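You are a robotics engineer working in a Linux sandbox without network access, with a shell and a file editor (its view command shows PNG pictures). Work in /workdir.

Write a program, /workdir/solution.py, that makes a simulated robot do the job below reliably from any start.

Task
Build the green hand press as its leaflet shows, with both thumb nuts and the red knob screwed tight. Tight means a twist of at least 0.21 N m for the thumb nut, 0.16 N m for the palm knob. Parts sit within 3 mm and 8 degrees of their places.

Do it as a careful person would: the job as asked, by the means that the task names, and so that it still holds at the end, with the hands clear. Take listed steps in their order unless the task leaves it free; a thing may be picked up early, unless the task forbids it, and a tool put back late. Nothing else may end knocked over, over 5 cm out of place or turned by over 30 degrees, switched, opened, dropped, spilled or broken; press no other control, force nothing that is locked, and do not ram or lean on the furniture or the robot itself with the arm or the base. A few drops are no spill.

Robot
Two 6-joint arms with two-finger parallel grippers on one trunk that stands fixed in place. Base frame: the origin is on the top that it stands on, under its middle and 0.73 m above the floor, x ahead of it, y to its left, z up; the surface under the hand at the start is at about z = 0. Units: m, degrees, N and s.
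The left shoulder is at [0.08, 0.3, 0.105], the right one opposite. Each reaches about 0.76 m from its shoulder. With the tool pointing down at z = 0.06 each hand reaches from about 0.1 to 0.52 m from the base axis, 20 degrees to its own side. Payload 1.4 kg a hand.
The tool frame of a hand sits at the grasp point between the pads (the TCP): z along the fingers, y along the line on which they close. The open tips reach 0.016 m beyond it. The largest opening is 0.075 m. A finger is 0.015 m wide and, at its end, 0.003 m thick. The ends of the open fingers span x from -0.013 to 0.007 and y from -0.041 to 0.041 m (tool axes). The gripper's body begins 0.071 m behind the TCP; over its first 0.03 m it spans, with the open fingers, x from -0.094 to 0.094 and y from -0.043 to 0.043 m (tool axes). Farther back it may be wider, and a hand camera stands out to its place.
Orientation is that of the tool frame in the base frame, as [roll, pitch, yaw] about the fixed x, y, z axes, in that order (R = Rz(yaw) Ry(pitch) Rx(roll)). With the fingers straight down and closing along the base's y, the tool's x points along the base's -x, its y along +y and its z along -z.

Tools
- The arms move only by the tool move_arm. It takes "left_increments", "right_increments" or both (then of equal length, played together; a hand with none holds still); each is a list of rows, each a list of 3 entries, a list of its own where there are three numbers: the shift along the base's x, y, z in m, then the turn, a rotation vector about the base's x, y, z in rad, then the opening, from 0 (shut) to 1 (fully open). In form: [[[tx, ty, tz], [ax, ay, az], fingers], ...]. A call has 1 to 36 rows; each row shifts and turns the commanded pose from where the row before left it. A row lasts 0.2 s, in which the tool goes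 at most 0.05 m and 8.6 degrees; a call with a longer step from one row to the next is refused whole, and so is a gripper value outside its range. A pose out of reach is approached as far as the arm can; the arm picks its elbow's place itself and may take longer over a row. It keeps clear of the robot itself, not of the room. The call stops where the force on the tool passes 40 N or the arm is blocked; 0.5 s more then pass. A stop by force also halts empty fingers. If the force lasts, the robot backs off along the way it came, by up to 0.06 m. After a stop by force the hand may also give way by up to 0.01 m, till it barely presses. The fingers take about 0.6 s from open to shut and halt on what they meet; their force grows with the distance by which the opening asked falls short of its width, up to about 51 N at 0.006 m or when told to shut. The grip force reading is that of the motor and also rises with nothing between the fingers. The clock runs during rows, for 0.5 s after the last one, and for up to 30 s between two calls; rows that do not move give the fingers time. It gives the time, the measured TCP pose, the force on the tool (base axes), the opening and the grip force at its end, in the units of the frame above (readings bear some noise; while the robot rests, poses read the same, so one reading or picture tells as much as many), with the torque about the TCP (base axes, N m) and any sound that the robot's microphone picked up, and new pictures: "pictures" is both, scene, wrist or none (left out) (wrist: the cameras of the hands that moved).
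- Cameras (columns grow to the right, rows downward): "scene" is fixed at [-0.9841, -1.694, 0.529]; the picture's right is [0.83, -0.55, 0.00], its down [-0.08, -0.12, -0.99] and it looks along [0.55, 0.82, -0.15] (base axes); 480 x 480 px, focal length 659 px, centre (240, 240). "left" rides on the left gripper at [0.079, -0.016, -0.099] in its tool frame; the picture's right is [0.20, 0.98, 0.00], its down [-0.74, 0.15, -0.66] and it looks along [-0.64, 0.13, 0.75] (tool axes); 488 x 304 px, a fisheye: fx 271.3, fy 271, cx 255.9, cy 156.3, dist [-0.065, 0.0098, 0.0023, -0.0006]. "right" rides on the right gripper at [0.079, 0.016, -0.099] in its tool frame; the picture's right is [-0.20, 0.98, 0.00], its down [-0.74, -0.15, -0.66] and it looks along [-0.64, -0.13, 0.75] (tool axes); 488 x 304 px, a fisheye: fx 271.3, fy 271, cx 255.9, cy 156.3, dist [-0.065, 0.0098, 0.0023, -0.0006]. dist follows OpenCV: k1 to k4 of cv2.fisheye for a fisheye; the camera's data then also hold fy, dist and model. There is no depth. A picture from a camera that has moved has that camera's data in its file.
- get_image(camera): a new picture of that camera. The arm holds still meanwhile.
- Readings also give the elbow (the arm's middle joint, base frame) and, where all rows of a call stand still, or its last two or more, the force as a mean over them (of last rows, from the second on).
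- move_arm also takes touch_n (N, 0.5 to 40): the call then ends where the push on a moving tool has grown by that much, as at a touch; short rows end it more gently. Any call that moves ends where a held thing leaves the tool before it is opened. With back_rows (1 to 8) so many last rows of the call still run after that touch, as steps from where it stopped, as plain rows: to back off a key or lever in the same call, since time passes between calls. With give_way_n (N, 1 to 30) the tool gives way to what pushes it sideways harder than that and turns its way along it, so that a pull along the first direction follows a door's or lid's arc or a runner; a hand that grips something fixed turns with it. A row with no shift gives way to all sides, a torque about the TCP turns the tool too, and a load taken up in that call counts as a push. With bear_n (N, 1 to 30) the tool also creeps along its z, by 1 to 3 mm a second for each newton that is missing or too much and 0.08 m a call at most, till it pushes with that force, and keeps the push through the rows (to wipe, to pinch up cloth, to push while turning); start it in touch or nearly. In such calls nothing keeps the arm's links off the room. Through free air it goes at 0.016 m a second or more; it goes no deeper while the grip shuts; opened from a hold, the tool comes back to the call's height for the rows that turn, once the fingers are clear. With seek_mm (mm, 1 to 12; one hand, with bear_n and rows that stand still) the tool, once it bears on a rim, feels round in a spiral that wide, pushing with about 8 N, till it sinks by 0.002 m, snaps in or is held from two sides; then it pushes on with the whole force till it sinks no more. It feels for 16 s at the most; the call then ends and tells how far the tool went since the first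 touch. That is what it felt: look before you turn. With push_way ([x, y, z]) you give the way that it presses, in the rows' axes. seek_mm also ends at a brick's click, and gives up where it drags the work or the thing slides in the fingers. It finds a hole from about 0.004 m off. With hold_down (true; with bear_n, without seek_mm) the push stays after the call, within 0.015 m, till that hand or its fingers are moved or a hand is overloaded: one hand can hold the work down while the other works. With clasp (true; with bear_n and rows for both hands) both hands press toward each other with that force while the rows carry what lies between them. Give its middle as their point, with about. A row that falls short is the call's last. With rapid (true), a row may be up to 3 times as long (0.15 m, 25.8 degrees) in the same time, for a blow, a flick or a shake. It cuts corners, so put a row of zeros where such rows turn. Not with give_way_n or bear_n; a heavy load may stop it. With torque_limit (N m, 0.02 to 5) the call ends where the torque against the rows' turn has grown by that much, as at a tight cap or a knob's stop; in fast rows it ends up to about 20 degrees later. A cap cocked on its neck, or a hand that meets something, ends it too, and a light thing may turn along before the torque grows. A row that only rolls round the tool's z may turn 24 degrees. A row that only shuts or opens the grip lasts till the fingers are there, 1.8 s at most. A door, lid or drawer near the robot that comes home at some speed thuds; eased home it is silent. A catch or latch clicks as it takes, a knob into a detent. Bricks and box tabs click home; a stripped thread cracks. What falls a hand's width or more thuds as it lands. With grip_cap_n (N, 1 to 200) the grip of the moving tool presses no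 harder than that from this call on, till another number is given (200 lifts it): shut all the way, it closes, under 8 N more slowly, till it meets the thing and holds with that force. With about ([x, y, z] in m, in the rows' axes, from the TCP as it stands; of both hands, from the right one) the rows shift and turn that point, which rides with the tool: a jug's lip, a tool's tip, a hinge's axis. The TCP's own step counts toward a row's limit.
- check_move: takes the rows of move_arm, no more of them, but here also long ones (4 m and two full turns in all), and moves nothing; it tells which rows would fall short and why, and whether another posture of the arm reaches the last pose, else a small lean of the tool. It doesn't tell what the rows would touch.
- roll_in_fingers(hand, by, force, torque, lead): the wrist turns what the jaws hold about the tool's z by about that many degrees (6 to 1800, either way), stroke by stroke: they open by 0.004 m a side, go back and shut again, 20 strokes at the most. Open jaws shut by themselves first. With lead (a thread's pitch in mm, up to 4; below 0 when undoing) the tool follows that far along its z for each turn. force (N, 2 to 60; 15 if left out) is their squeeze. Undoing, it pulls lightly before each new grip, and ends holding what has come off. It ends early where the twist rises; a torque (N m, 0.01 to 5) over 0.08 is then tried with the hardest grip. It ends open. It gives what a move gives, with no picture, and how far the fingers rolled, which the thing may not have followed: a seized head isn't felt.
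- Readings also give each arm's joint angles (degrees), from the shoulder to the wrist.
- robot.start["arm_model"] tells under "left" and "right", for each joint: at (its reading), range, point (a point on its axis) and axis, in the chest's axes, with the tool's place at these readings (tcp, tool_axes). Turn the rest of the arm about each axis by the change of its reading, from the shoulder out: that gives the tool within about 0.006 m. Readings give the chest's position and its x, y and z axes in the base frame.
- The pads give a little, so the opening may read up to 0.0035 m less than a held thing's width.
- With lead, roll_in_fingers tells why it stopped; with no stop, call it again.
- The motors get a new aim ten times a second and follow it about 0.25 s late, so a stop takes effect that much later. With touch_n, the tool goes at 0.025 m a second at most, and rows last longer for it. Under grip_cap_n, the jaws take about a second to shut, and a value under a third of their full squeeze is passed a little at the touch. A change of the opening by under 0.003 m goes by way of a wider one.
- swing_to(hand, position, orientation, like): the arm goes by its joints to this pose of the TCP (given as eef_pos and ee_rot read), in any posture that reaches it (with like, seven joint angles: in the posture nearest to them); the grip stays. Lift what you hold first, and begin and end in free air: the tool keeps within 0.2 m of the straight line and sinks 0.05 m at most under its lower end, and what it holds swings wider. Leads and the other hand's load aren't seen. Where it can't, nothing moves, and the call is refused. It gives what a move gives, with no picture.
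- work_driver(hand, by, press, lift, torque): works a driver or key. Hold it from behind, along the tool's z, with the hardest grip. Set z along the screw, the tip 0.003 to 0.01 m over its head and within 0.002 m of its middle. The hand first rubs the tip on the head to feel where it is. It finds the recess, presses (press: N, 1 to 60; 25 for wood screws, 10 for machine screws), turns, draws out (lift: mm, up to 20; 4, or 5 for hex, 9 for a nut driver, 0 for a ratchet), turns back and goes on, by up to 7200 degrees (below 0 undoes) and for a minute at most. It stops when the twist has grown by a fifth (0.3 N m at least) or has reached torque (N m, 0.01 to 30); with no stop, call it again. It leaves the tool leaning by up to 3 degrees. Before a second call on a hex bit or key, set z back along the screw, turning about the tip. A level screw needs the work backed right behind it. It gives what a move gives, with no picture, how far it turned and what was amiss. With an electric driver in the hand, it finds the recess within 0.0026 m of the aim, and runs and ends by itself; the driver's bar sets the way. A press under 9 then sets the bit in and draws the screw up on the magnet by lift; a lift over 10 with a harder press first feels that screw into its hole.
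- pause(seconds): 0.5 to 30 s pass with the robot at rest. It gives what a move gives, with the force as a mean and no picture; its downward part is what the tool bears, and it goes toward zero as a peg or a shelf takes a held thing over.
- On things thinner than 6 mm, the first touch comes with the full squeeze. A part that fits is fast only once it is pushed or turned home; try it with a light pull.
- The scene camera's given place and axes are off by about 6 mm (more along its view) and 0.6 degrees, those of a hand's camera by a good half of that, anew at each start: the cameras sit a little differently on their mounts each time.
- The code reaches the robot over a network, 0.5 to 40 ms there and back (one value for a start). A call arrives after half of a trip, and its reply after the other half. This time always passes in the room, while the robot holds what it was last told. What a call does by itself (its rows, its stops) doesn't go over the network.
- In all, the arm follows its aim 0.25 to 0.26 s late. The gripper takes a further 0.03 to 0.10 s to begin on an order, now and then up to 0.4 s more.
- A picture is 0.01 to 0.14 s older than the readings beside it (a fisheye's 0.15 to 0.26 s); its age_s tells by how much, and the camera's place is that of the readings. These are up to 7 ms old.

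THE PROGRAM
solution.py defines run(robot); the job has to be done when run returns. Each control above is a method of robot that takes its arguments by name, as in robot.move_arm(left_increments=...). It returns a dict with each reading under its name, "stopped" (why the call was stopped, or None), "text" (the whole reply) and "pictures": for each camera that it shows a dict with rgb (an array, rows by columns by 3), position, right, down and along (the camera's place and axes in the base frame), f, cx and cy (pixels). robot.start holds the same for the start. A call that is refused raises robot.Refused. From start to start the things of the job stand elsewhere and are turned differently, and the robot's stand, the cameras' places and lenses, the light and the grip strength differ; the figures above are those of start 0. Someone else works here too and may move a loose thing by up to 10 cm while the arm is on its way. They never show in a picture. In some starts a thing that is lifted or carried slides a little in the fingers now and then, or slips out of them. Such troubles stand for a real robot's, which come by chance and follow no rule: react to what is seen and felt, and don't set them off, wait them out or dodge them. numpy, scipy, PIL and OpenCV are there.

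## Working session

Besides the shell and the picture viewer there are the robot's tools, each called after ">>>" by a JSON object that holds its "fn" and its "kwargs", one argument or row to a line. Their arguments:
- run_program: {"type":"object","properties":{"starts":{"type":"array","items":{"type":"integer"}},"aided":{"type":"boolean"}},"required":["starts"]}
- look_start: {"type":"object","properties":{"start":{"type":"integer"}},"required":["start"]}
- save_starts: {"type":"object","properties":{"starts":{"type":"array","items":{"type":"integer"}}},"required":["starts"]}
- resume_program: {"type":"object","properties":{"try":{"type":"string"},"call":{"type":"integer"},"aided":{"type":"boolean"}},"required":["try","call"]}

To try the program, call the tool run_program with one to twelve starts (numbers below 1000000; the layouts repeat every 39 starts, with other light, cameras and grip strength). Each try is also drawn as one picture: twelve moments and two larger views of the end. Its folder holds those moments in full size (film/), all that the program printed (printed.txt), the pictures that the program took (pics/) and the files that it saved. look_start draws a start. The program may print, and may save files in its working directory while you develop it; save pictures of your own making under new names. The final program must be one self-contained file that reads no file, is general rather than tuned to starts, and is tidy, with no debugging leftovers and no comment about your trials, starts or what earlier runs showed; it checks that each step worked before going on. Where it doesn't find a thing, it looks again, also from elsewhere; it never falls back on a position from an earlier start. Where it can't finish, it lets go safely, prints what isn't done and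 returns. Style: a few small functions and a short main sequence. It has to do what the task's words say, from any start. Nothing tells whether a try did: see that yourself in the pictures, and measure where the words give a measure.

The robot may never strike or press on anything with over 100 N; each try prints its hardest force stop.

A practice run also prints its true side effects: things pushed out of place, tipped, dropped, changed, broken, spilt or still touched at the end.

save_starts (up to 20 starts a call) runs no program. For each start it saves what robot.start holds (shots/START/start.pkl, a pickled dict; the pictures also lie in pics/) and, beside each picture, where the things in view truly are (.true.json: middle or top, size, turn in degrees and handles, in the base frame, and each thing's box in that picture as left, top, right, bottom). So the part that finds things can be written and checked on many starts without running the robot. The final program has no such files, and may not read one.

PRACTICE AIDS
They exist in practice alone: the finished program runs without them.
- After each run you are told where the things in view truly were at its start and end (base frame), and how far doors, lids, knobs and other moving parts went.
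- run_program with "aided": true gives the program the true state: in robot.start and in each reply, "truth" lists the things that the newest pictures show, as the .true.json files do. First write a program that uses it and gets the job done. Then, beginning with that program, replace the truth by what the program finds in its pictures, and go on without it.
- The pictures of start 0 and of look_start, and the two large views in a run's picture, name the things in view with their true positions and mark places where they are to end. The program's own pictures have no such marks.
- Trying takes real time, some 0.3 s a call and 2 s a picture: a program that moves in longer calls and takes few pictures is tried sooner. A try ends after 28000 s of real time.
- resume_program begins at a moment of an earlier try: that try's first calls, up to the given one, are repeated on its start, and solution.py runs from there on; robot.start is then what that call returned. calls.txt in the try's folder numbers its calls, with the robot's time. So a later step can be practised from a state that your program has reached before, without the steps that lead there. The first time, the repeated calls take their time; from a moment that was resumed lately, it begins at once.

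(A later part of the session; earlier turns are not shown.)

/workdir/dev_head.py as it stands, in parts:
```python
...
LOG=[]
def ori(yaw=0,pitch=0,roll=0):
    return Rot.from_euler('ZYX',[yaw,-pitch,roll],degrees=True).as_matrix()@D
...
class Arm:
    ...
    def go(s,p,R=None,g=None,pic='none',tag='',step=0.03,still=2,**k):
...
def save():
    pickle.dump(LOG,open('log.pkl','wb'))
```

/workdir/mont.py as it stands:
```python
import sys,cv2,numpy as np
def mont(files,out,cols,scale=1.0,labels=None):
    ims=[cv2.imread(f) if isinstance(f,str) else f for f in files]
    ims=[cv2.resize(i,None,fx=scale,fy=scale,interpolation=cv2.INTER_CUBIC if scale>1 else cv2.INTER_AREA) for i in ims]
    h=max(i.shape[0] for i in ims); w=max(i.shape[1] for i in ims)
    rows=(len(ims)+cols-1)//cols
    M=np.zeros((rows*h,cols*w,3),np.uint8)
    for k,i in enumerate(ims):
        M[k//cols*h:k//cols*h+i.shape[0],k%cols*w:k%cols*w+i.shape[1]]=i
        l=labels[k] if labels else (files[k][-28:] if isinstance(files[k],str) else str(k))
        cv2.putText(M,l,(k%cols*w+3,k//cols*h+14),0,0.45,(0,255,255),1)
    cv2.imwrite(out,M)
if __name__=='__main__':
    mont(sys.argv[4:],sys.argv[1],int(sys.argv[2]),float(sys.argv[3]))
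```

View /workdir/tmp/m2.png

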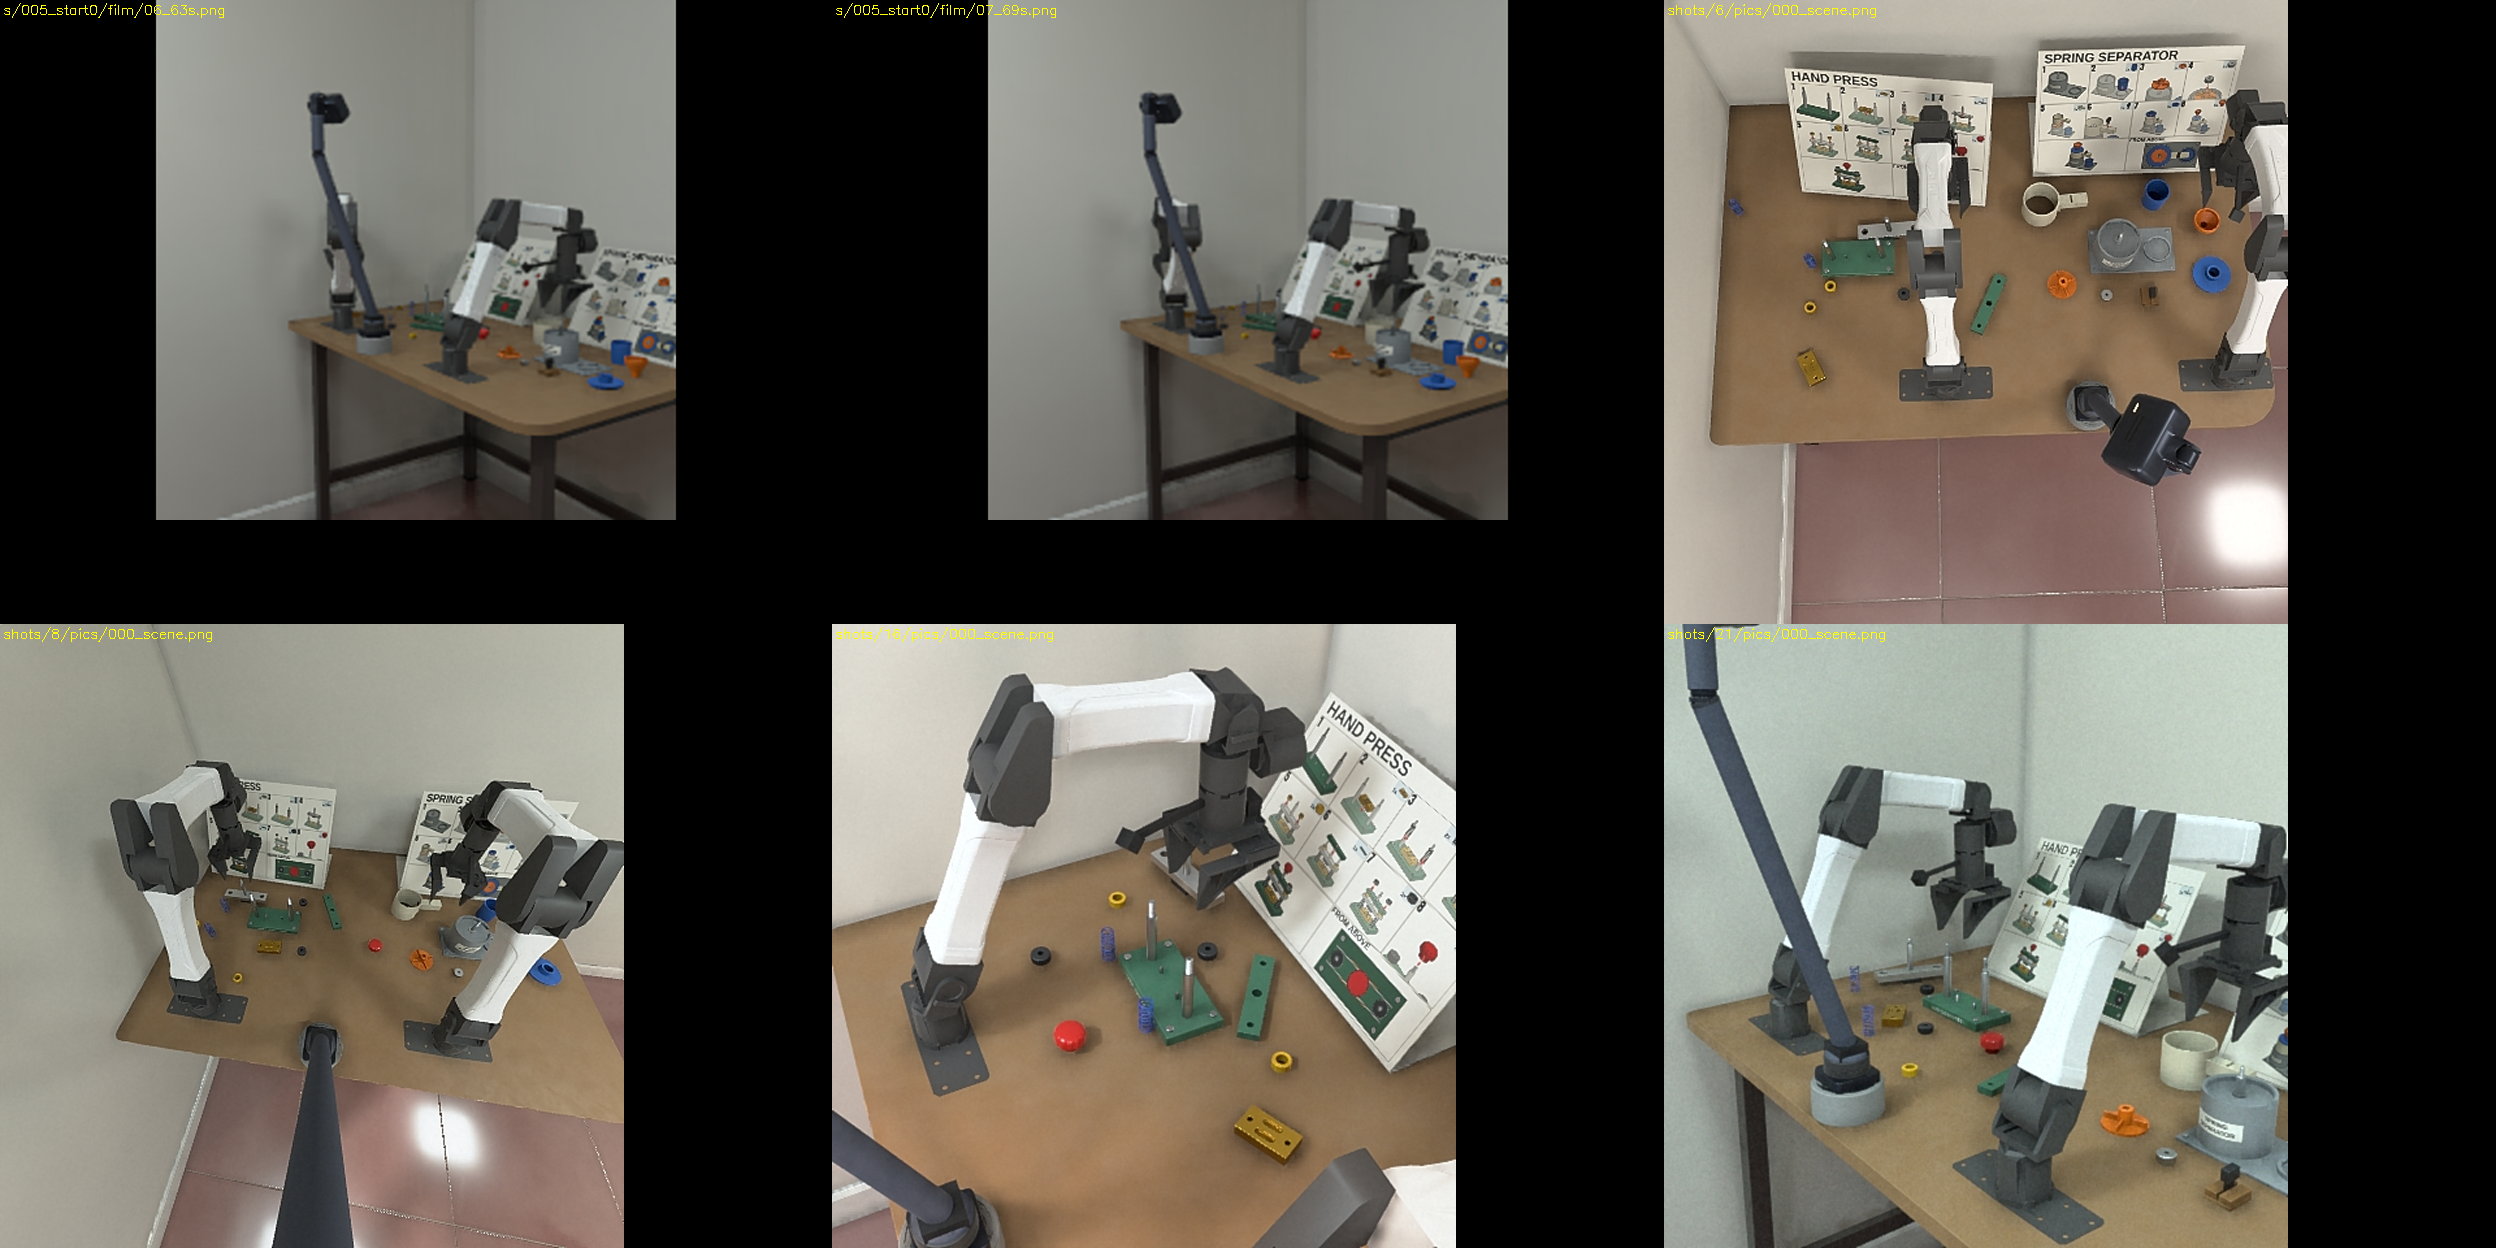

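```bash
cd /workdir; python3 - <<'E'
import pickle,numpy as np
L=pickle.load(open('runs/005_start0/log.pkl','rb'))
for i in range(31,47):
    o=L[i]['o']
    print(i,o['clock'],[l[:150] for l in o['text'].split('\n') if not l.startswith(('right_','left_','chest','clock','left joints'))])
E
python3 mont.py tmp/m2.png 2 1.5 runs/005_start0/film/0[5678]*.png; python3 -c "
import cv2;print(cv2.imread('/workdir/runs/005_start0/film/06_63s.png').shape)"
```

```text
31 63.3 ['the left forearm leant on something, up to 69 N', 'hardest press of base, trunk or arm so far: 54 N', 'stops so far: 1', 'stopped in row 18 (left hand): the arm was blocked (forearm on something outside); the commanded pose is now the measured one']
32 63.9 ['the left forearm leant on something, up to 32 N', 'hardest press of base, trunk or arm so far: 54 N', 'stops so far: 2', 'stopped in row 1 (left hand): the arm was blocked; the commanded pose is now the measured one']
33 65.0 ['the left forearm leant on something, up to 8 N', 'hardest press of base, trunk or arm so far: 54 N', 'stops so far: 2']
34 65.9 ['the left forearm leant on something, up to 36 N', 'hardest press of base, trunk or arm so far: 54 N', 'stops so far: 3', 'stopped in row 3 (left hand): the arm was blocked (forearm on something outside); the commanded pose is now the measured one']
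35 66.8 ['the left forearm leant on something, up to 37 N', 'hardest press of base, trunk or arm so far: 54 N', 'stops so far: 4', 'stopped in row 2 (left hand): the arm was blocked; the commanded pose is now the measured one']
36 67.4 ['the left forearm leant on something, up to 42 N', 'hardest press of base, trunk or arm so far: 54 N', 'stops so far: 5', 'stopped in row 1 (left hand): the arm was blocked (forearm on something outside); the commanded pose is now the measured one']
37 68.2 ['the left forearm leant on something, up to 26 N', 'hardest press of base, trunk or arm so far: 54 N', 'stops so far: 6', 'stopped in row 2 (left hand): the arm was blocked; the commanded pose is now the measured one']
38 69.2 ['the left forearm leant on something, up to 18 N', 'hardest press of base, trunk or arm so far: 54 N', 'stops so far: 7', 'stopped in row 3 (left hand): the arm was blocked; the commanded pose is now the measured one']
39 70.3 ['the left forearm leant on something, up to 5 N', 'hardest press of base, trunk or arm so far: 54 N', 'stops so far: 7']
40 71.3 ['the left forearm leant on something, up to 24 N', 'hardest press of base, trunk or arm so far: 54 N', 'stops so far: 8, the hardest at 40 N', 'stopped in row 3 (left hand): the force on the tool passed its limit at 40 N (the readings are from after the stop); the commanded pose is now the mea']
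41 72.2 ['the left forearm leant on something, up to 17 N', 'hardest press of base, trunk or arm so far: 54 N', 'stops so far: 9, the hardest at 40 N', 'stopped in row 2 (left hand): the arm was blocked; the commanded pose is now the measured one']
42 73.3 ['hardest press of base, trunk or arm so far: 54 N', 'stops so far: 9, the hardest at 40 N']
43 74.2 ['the left forearm leant on something, up to 15 N', 'hardest press of base, trunk or arm so far: 54 N', 'stops so far: 10, the hardest at 40 N', 'stopped in row 3 (left hand): the force on the tool passed its limit at 40 N (the readings are from after the stop); the commanded pose is now the mea']
44 76.9 ['the left forearm leant on something, up to 24 N', 'hardest press of base, trunk or arm so far: 54 N', 'stops so far: 11, the hardest at 40 N', 'stopped in row 11 (left hand): the arm was blocked; the commanded pose is now the measured one']
45 78.0 ['the left forearm leant on something, up to 15 N', 'hardest press of base, trunk or arm so far: 54 N', 'stops so far: 12, the hardest at 40 N', 'stopped in row 3 (left hand): the arm was blocked; the commanded pose is now the measured one']
46 79.7 ['hardest press of base, trunk or arm so far: 54 N', 'stops so far: 12, the hardest at 40 N']
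(400, 640, 3)
```

```bash
cd /workdir; cat > dv.py <<'E'
import pickle,numpy as np,cv2
from mont import mont
np.set_printoptions(precision=4,suppress=True,linewidth=200)
def KD(c): return np.array([[c['f'],0,c['cx']],[0,c['fy'],c['cy']],[0,0,1]]),np.array(c['dist'])
def rays(c,px):
    K,Dd=KD(c);u=cv2.fisheye.undistortPoints(np.array(px,float)[None],K,Dd)[0]
    d=np.c_[u,np.ones(len(u))]@np.array([c['right'],c['down'],c['along']]);return d/np.linalg.norm(d,axis=1)[:,None]
def plane(c,px,z=0):
    d=rays(c,px);p=np.array(c['position']);return p+d*((z-p[2])/d[:,2:])
def proj(c,P):
    Q=(np.asarray(P,float)-c['position'])@np.array([c['right'],c['down'],c['along']]).T
    r=np.hypot(Q[...,0],Q[...,1]);t=np.arctan2(r,Q[...,2]);k=c['dist']
    s=t*(1+k[0]*t**2+k[1]*t**4+k[2]*t**6+k[3]*t**8)/np.maximum(r,1e-9)
    return np.stack([c['cx']+c['f']*s*Q[...,0],c['cy']+c['fy']*s*Q[...,1]],-1)
def ortho(c,z=0,res=0.002,x=(-0.1,0.8),y=(-0.4,0.9)):
    X,Y=np.meshgrid(np.arange(x[1],x[0],-res),np.arange(y[1],y[0],-res),indexing='ij')
    P=np.stack([X,Y,X*0+z],-1)
    if 'dist' in c: uv=proj(c,P).astype(np.float32)
    else:
        Q=(P-c['position'])@np.array([c['right'],c['down'],c['along']]).T;uv=(Q[...,:2]/Q[...,2:]*c['f']+[c['cx'],c['cy']]).astype(np.float32)
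    im=cv2.remap(np.ascontiguousarray(c['rgb'][:,:,::-1]),uv[...,0],uv[...,1],cv2.INTER_LINEAR)
    for g in np.arange(-0.4,0.9,0.1):
        j=int(round((y[1]-g)/res));i=int(round((x[1]-g)/res))
        cv2.line(im,(j,0),(j,8),(0,255,255));cv2.putText(im,f'{g:.1f}',(j-8,30),0,0.35,(0,255,255));cv2.line(im,(0,i),(8,i),(0,255,255));cv2.putText(im,f'{g:.1f}',(10,i+4),0,0.35,(0,255,255))
    return im
def load(r): return pickle.load(open(f'/workdir/runs/{r}/log.pkl','rb'))
E
python3 - <<'E'
from dv import *
L=load('005_start0')
ims=[ortho(L[i]['o']['pictures']['left']) for i in (32,7,50)]+[ortho(L[0]['o']['pictures']['scene'])]
ims+=[ortho(pickle.load(open(f'shots/{s}/start.pkl','rb'))['pictures']['scene']) for s in (1,6)]
mont(ims,'tmp/m1.png',3,1)
E
```

```text
(no output)
```

View /workdir/tmp/m1.png

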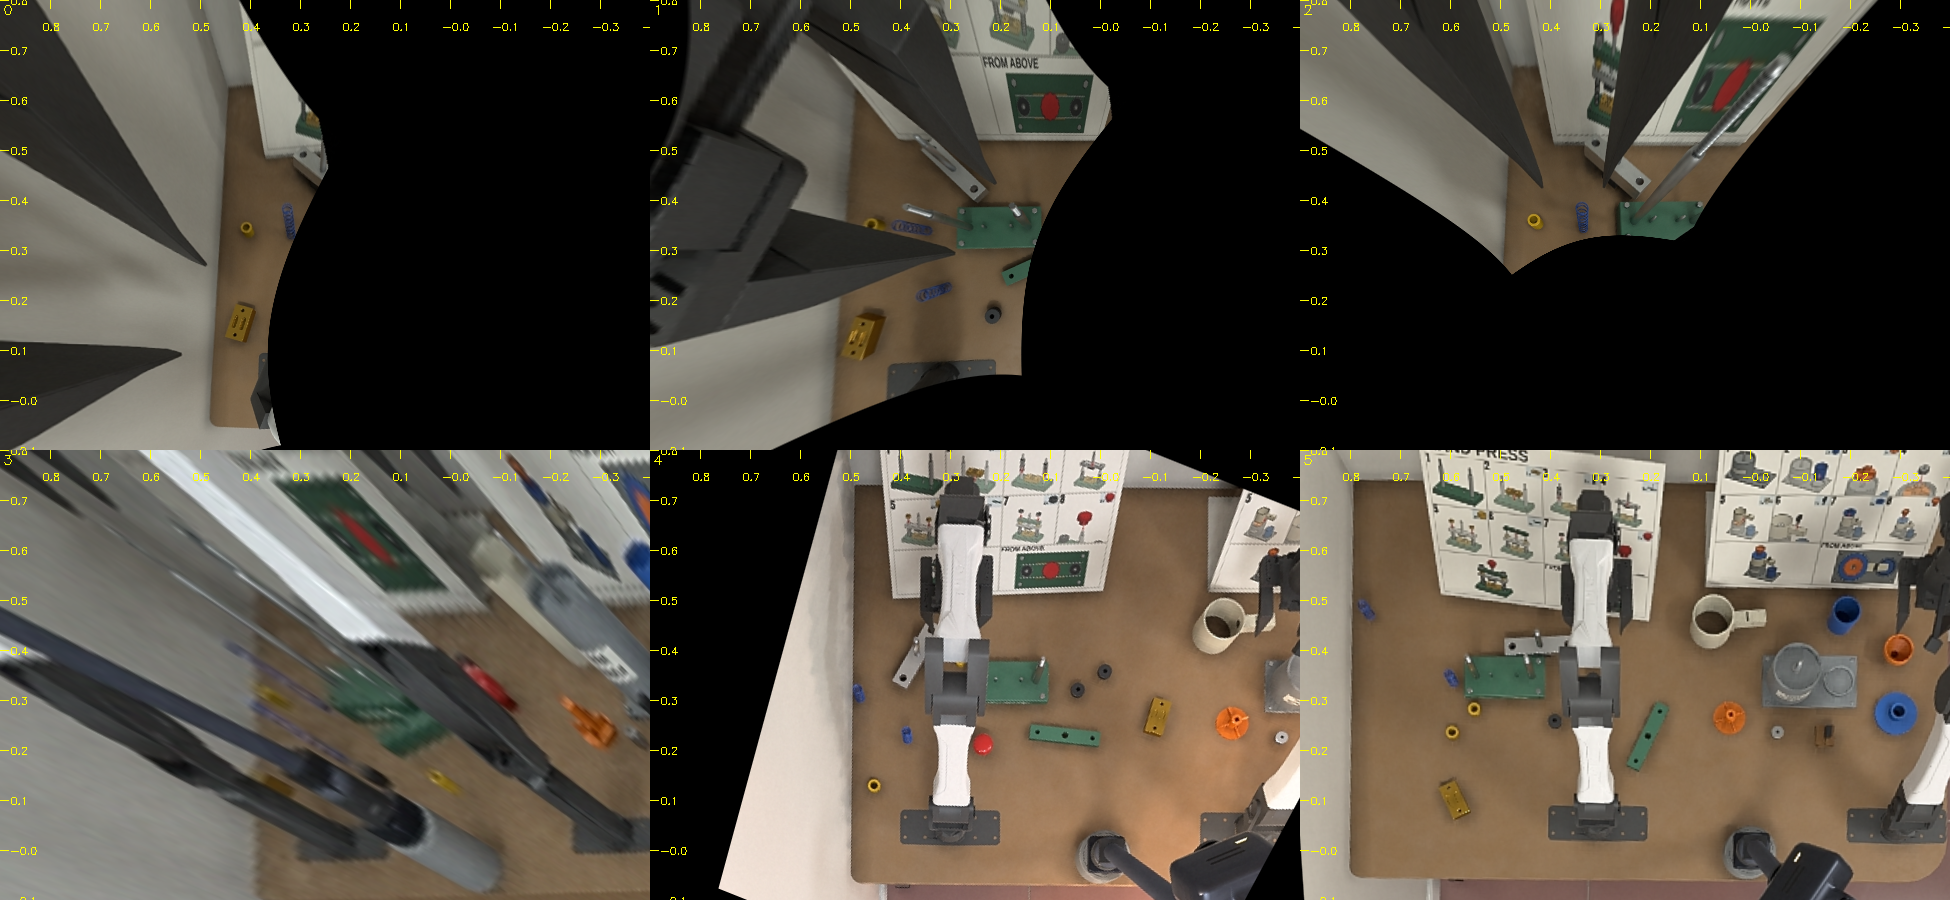

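```bash
cd /workdir
cat dev_head.py > solution.py; cat >> solution.py <<'E'
CAM=np.array([0.079,-0.016,-0.099]);AL=np.array([-0.64,0.13,0.75]);DN=np.array([-0.74,0.15,-0.66])
def aim(t,R,dist,up=18):
    d=AL*np.cos(np.radians(up))-DN*np.sin(np.radians(up))
    return np.array(t)-R@(CAM+d*dist)
def run(robot):
    L=Arm(robot,'left');Rr=Arm(robot,'right')
    Rr.go([0.3,-0.3,0.18],ori(30,20))
    Rr.go([0.25,-0.16,0.2],ori(90,55))
    L.go([0.3,0.3,0.15],ori(0,0))
    L.go([0.25,0.1,0.14],ori(0,0))
    for yaw,g in((0,1),(0,0),(-90,1),(-90,0),(-140,1),(60,1)):
        L.go([0.25,0.1,0.14],ori(yaw,0),g=g,still=5)
        LOG.append(dict(tag='grip',o=robot.get_image(camera='right')))
    L.go([0.25,0.2,0.15],ori(0,0))
    Rr.go([0.3,-0.3,0.18],ori(30,20))
    L.go([0.25,0.35,0.2],ori(40,30))
    for g in (1,0.75,0.5,0.3,0.15,0):
        L.go(L.p,g=g,still=5,pic='wrist',tag='fingers')
    L.go([0.25,0.2,0.17],ori(0,15),g=1)
    T={'die':([0.263,0.082,0.016],[-70,-30,20]),'collar':([0.23,0.197,0.012],[-70,-20]),'knob':([0.253,0.293,0.02],[0,-30])}
    for t in robot.start['truth']:
        pass
    for n,(t,yaws) in T.items():
        for k,yaw in enumerate(yaws):
            R=ori(yaw,[0,25,10][k])
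            p=aim(t,R,0.135)
            Rh=ori(yaw,15)
            L.go([L.p[0],L.p[1],0.15]);L.go([p[0],p[1],0.15],Rh)
            L.go(p,R,pic='wrist',tag=n)
    save()
E
grep -h -o '"name": "[a-z ]*", "centre": [^]]*]' shots/4/pics/000_scene.true.json
python3 - <<'E'
from dv import *
L=load('005_start0')
g=lambda i,x,y,w=160,h=120:L[i]['o']['pictures']['left']['rgb'][y:y+h,x:x+w,::-1].copy()
mont([g(4,170,0),g(4,130,90),g(8,270,20),g(26,190,5),g(47,170,0),g(59,160,20),g(17,320,170),g(65,300,20),g(23,180,30)],'tmp/m1.png',3,4)
E
```

```text
"name": "brass die", "centre": [0.263, 0.08, 0.008]
"name": "press ram", "centre": [0.41, 0.471, 0.045]
"name": "press bridge", "centre": [0.476, 0.142, 0.006]
"name": "return spring", "centre": [0.161, 0.296, 0.025]
"name": "stop collar", "centre": [0.23, 0.195, 0.006]
"name": "return spring", "centre": [0.413, 0.22, 0.025]
"name": "stop collar", "centre": [0.323, 0.492, 0.006]
"name": "thumb nut", "centre": [0.443, 0.276, 0.007]
"name": "thumb nut", "centre": [0.209, 0.433, 0.007]
"name": "palm knob", "centre": [0.252, 0.292, 0.015]
"name": "catch cup", "centre": [0.468, -0.382, 0.028]
"name": "separator drum", "centre": [0.455, -0.154, 0.031]
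"name": "rotor nut", "centre": [0.243, -0.257, 0.007]
"name": "gate rest", "centre": [0.238, -0.352, 0.007]
"name": "feed hopper", "centre": [0.398, -0.487, 0.023]
"name": "orange rotor", "centre": [0.273, -0.162, 0.013]
```

View /workdir/tmp/m1.png

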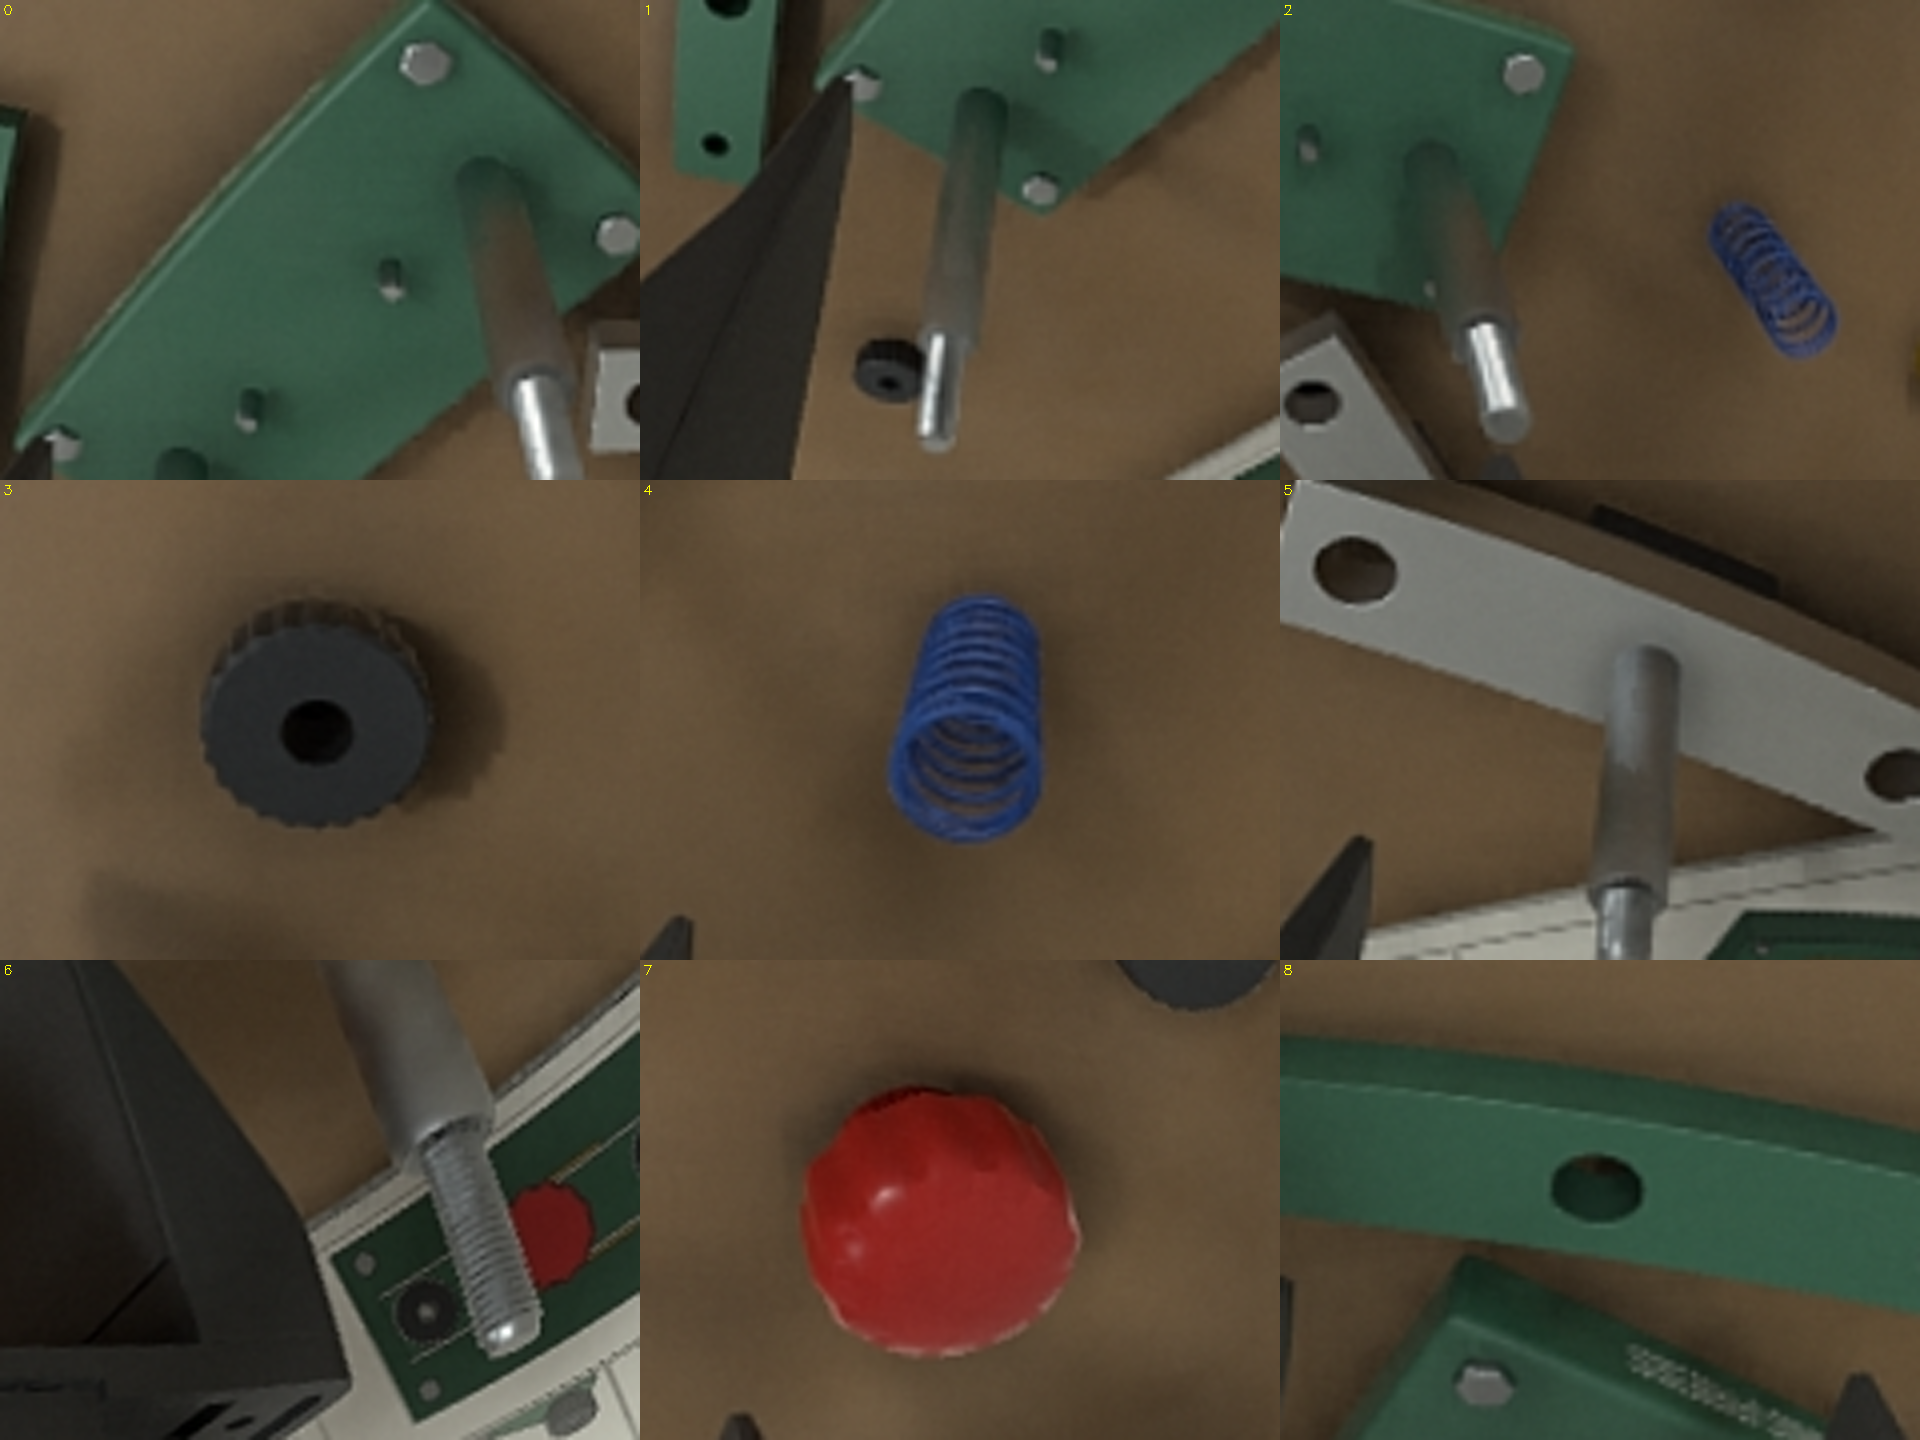

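```bash
cd /workdir; sed -i "/for t in robot.start\['truth'\]:/,+1d" solution.py; tail -15 solution.py
```

```text
    L.go([0.25,0.2,0.15],ori(0,0))
    Rr.go([0.3,-0.3,0.18],ori(30,20))
    L.go([0.25,0.35,0.2],ori(40,30))
    for g in (1,0.75,0.5,0.3,0.15,0):
        L.go(L.p,g=g,still=5,pic='wrist',tag='fingers')
    L.go([0.25,0.2,0.17],ori(0,15),g=1)
    T={'die':([0.263,0.082,0.016],[-70,-30,20]),'collar':([0.23,0.197,0.012],[-70,-20]),'knob':([0.253,0.293,0.02],[0,-30])}
    for n,(t,yaws) in T.items():
        for k,yaw in enumerate(yaws):
            R=ori(yaw,[0,25,10][k])
            p=aim(t,R,0.135)
            Rh=ori(yaw,15)
            L.go([L.p[0],L.p[1],0.15]);L.go([p[0],p[1],0.15],Rh)
            L.go(p,R,pic='wrist',tag=n)
    save()
```

>>> {"fn": "run_program", "kwargs": {
  "starts": [4]
}}

```text
start 4: the program ran to its end; ended at 91 s after 47 calls; force stops 1, the hardest at 48 N; side effects: none; picture: runs/006_start4/film.png
truly, at the start (base frame, m): brass die middle [0.263, 0.08, 0.008], turned -10.0 degrees; press ram middle [0.41, 0.471, 0.045], turned 48.0 degrees; press bridge middle [0.476, 0.142, 0.006], turned -82.0 degrees; return spring middle [0.161, 0.296, 0.025], turned -48.0 degrees; stop collar middle [0.23, 0.195, 0.006], turned -1.0 degrees; return spring middle [0.413, 0.22, 0.025], turned -68.0 degrees; stop collar middle [0.323, 0.492, 0.006], turned -2.0 degrees; thumb nut middle [0.443, 0.276, 0.007], turned 99.0 degrees; thumb nut middle [0.209, 0.433, 0.007], turned 50.0 degrees; palm knob middle [0.252, 0.292, 0.015], turned 120.0 degrees; catch cup middle [0.468, -0.382, 0.028], turned 90.0 degrees; separator drum middle [0.455, -0.154, 0.031], turned -86.0 degrees; rotor nut middle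 [0.243, -0.257, 0.007], turned 90.0 degrees; gate rest middle [0.238, -0.352, 0.007], turned 0.0 degrees; feed hopper middle [0.398, -0.487, 0.023], turned 90.0 degrees; orange rotor middle [0.273, -0.162, 0.013], turned -70.0 degrees
truly, at the end (base frame, m): brass die middle [0.263, 0.08, 0.008], turned -10.0 degrees; press ram middle [0.41, 0.471, 0.045], turned 48.0 degrees; press bridge middle [0.476, 0.142, 0.006], turned -82.0 degrees; return spring middle [0.161, 0.296, 0.025], turned -48.0 degrees; stop collar middle [0.23, 0.195, 0.006], turned -1.0 degrees; return spring middle [0.413, 0.22, 0.025], turned -68.0 degrees; stop collar middle [0.323, 0.492, 0.006], turned -2.0 degrees; thumb nut middle [0.443, 0.276, 0.007], turned 99.0 degrees; thumb nut middle [0.209, 0.433, 0.007], turned 50.0 degrees; palm knob middle [0.252, 0.292, 0.015], turned 120.0 degrees; rotor nut middle [0.243, -0.257, 0.007], turned 90.0 degrees; gate rest middle [0.238, -0.352, 0.007], turned 0.0 degrees; orange rotor middle [0.273, -0.162, 0.013], turned -70.0 degrees; catch cup middle [0.468, -0.382, 0.028], turned 90.0 degrees; feed hopper middle [0.398, -0.487, 0.023], turned 90.0 degrees; separator drum middle [0.455, -0.154, 0.031], turned -86.0 degrees
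 STOP None ['row 6 (row 6: joint 6 at its end (1 is at the shoulder); short by 0.002 m and 7.0 degrees)']
knob STOP stopped in row 6 (left hand): the force on the tool passed its limit at 48 N (the readings are from after the stop); the commanded pose is now the measured one []
```

```bash
cd /workdir; python3 - <<'E'
from dv import *
L=load('006_start4')
ims=[];lab=[];ims2=[];lab2=[]
for i,e in enumerate(L):
    o=e['o']
    if e['tag']=='grip':
        c=o['pictures']['right'];ims2.append(cv2.convertScaleAbs(cv2.rotate(c['rgb'][:,:,::-1].copy(),cv2.ROTATE_180),alpha=1.5));lab2.append(str(i));print(i,c['position'],L[i-1]['o']['left_eef_pos'],L[i-1]['o']['left_ee_rot'],L[i-1]['o']['left_joint angles'])
    elif 'left' in o.get('pictures',{}) and i>1: ims.append(o['pictures']['left']['rgb'][:,:,::-1].copy());lab.append(f"{i} {e['tag']} {o['left_finger_gap']}")
    if e['tag']=='knob': print(o['text'])
mont(ims,'tmp/m1.png',4,1,lab);mont(ims2,'tmp/m2.png',2,2,lab2)
E
```

```text
7 [ 0.233  -0.2866  0.1928] [0.2474, 0.1001, 0.1409] [-179.8, -0.4, 179.5] [40.7, 7.6, 0.0, 93.0, 79.6, 89.6, 40.2]
9 [ 0.2329 -0.2865  0.1927] [0.2494, 0.0994, 0.1413] [-179.8, -0.2, 179.7] [40.5, 7.9, 0.0, 92.5, 79.7, 89.7, 40.2]
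11 [ 0.2329 -0.2865  0.1926] [0.2496, 0.1002, 0.1399] [-179.7, -0.1, 90.7] [51.9, 8.4, 0.0, 92.2, 79.7, 89.8, -37.4]
13 [ 0.2329 -0.2865  0.1925] [0.2491, 0.1003, 0.1399] [-179.7, 0.0, 90.6] [52.0, 8.2, 0.0, 92.4, 79.6, 89.8, -37.4]
15 [ 0.2328 -0.2865  0.1925] [0.2492, 0.1006, 0.1391] [-179.5, 0.1, 40.7] [55.5, 1.4, 0.0, 100.0, 79.2, 89.8, -83.8]
17 [ 0.2328 -0.2864  0.1925] [0.2469, 0.0995, 0.1392] [-179.8, 0.1, 8.0] [55.3, -4.2, 0.0, 105.4, 79.1, 90.0, -116.7]
clock: 86.0
left_eef_pos: [0.2743, 0.3022, 0.0717]
left_ee_rot: [178.6, 0.9, 180.0]
left_force: [-1.8, -0.3, 5.6]
left_mean force: [-12.34, -12.11, 42.86]
left_wrist_torque: [0.22, -0.51, 0.07]
left_finger_gap: 0.0747
left_finger_force: 0.1
left_joint angles: [0.4, -2.5, 0.0, 119.2, 62.4, 91.4, 0.5]
left_elbow: [0.069, 0.3, 0.3689]
right_eef_pos: [0.2994, -0.2994, 0.1799]
right_ee_rot: [179.9, 20.0, -149.4]
right_force: [0.6, 0.3, 0.1]
right_mean force: [-0.17, 0.6, -0.34]
right_wrist_torque: [-0.01, 0.01, 0.0]
right_finger_gap: 0.075
right_finger_force: 0.0
right_joint angles: [-1.8, -13.2, 0.0, 103.2, 73.0, 79.4, -30.9]
right_elbow: [0.02, -0.2989, 0.3619]
left joints allow a turn about the tool's z of: [120.0, -120.0]
chest position: [-0.0001, 0.0, 0.105]
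chest axes: [[1.0, 0.0, 0.0001], [0.0, 1.0, 0.0001], [-0.0001, -0.0001, 1.0]]
stops so far: 1, the hardest at 48 N
stopped in row 6 (left hand): the force on the tool passed its limit at 48 N (the readings are from after the stop); the commanded pose is now the measured one
clock: 91.2
left_eef_pos: [0.2653, 0.2896, 0.0557]
left_ee_rot: [-179.6, 24.2, 150.5]
left_force: [-0.1, -0.4, 1.3]
left_mean force: [0.64, -0.51, 0.05]
left_wrist_torque: [0.02, 0.02, -0.01]
left_finger_gap: 0.075
left_finger_force: 0.1
left_joint angles: [-1.4, -25.1, 0.0, 140.2, 44.0, 77.5, -28.6]
left_elbow: [-0.032, 0.2979, 0.344]
right_eef_pos: [0.2993, -0.2994, 0.1799]
right_ee_rot: [179.9, 20.0, -149.4]
right_force: [0.3, 0.5, 0.9]
right_mean force: [-0.13, -0.3, 0.17]
right_wrist_torque: [0.03, -0.03, 0.01]
right_finger_gap: 0.075
right_finger_force: 0.1
right_joint angles: [-1.8, -13.2, 0.0, 103.2, 73.0, 79.4, -30.9]
right_elbow: [0.02, -0.2989, 0.3619]
left joints allow a turn about the tool's z of: [90.0, -160.0]
chest position: [-0.0001, 0.0, 0.105]
chest axes: [[1.0, 0.0, 0.0], [0.0, 1.0, 0.0], [0.0, 0.0, 1.0]]
stops so far: 1, the hardest at 48 N
```

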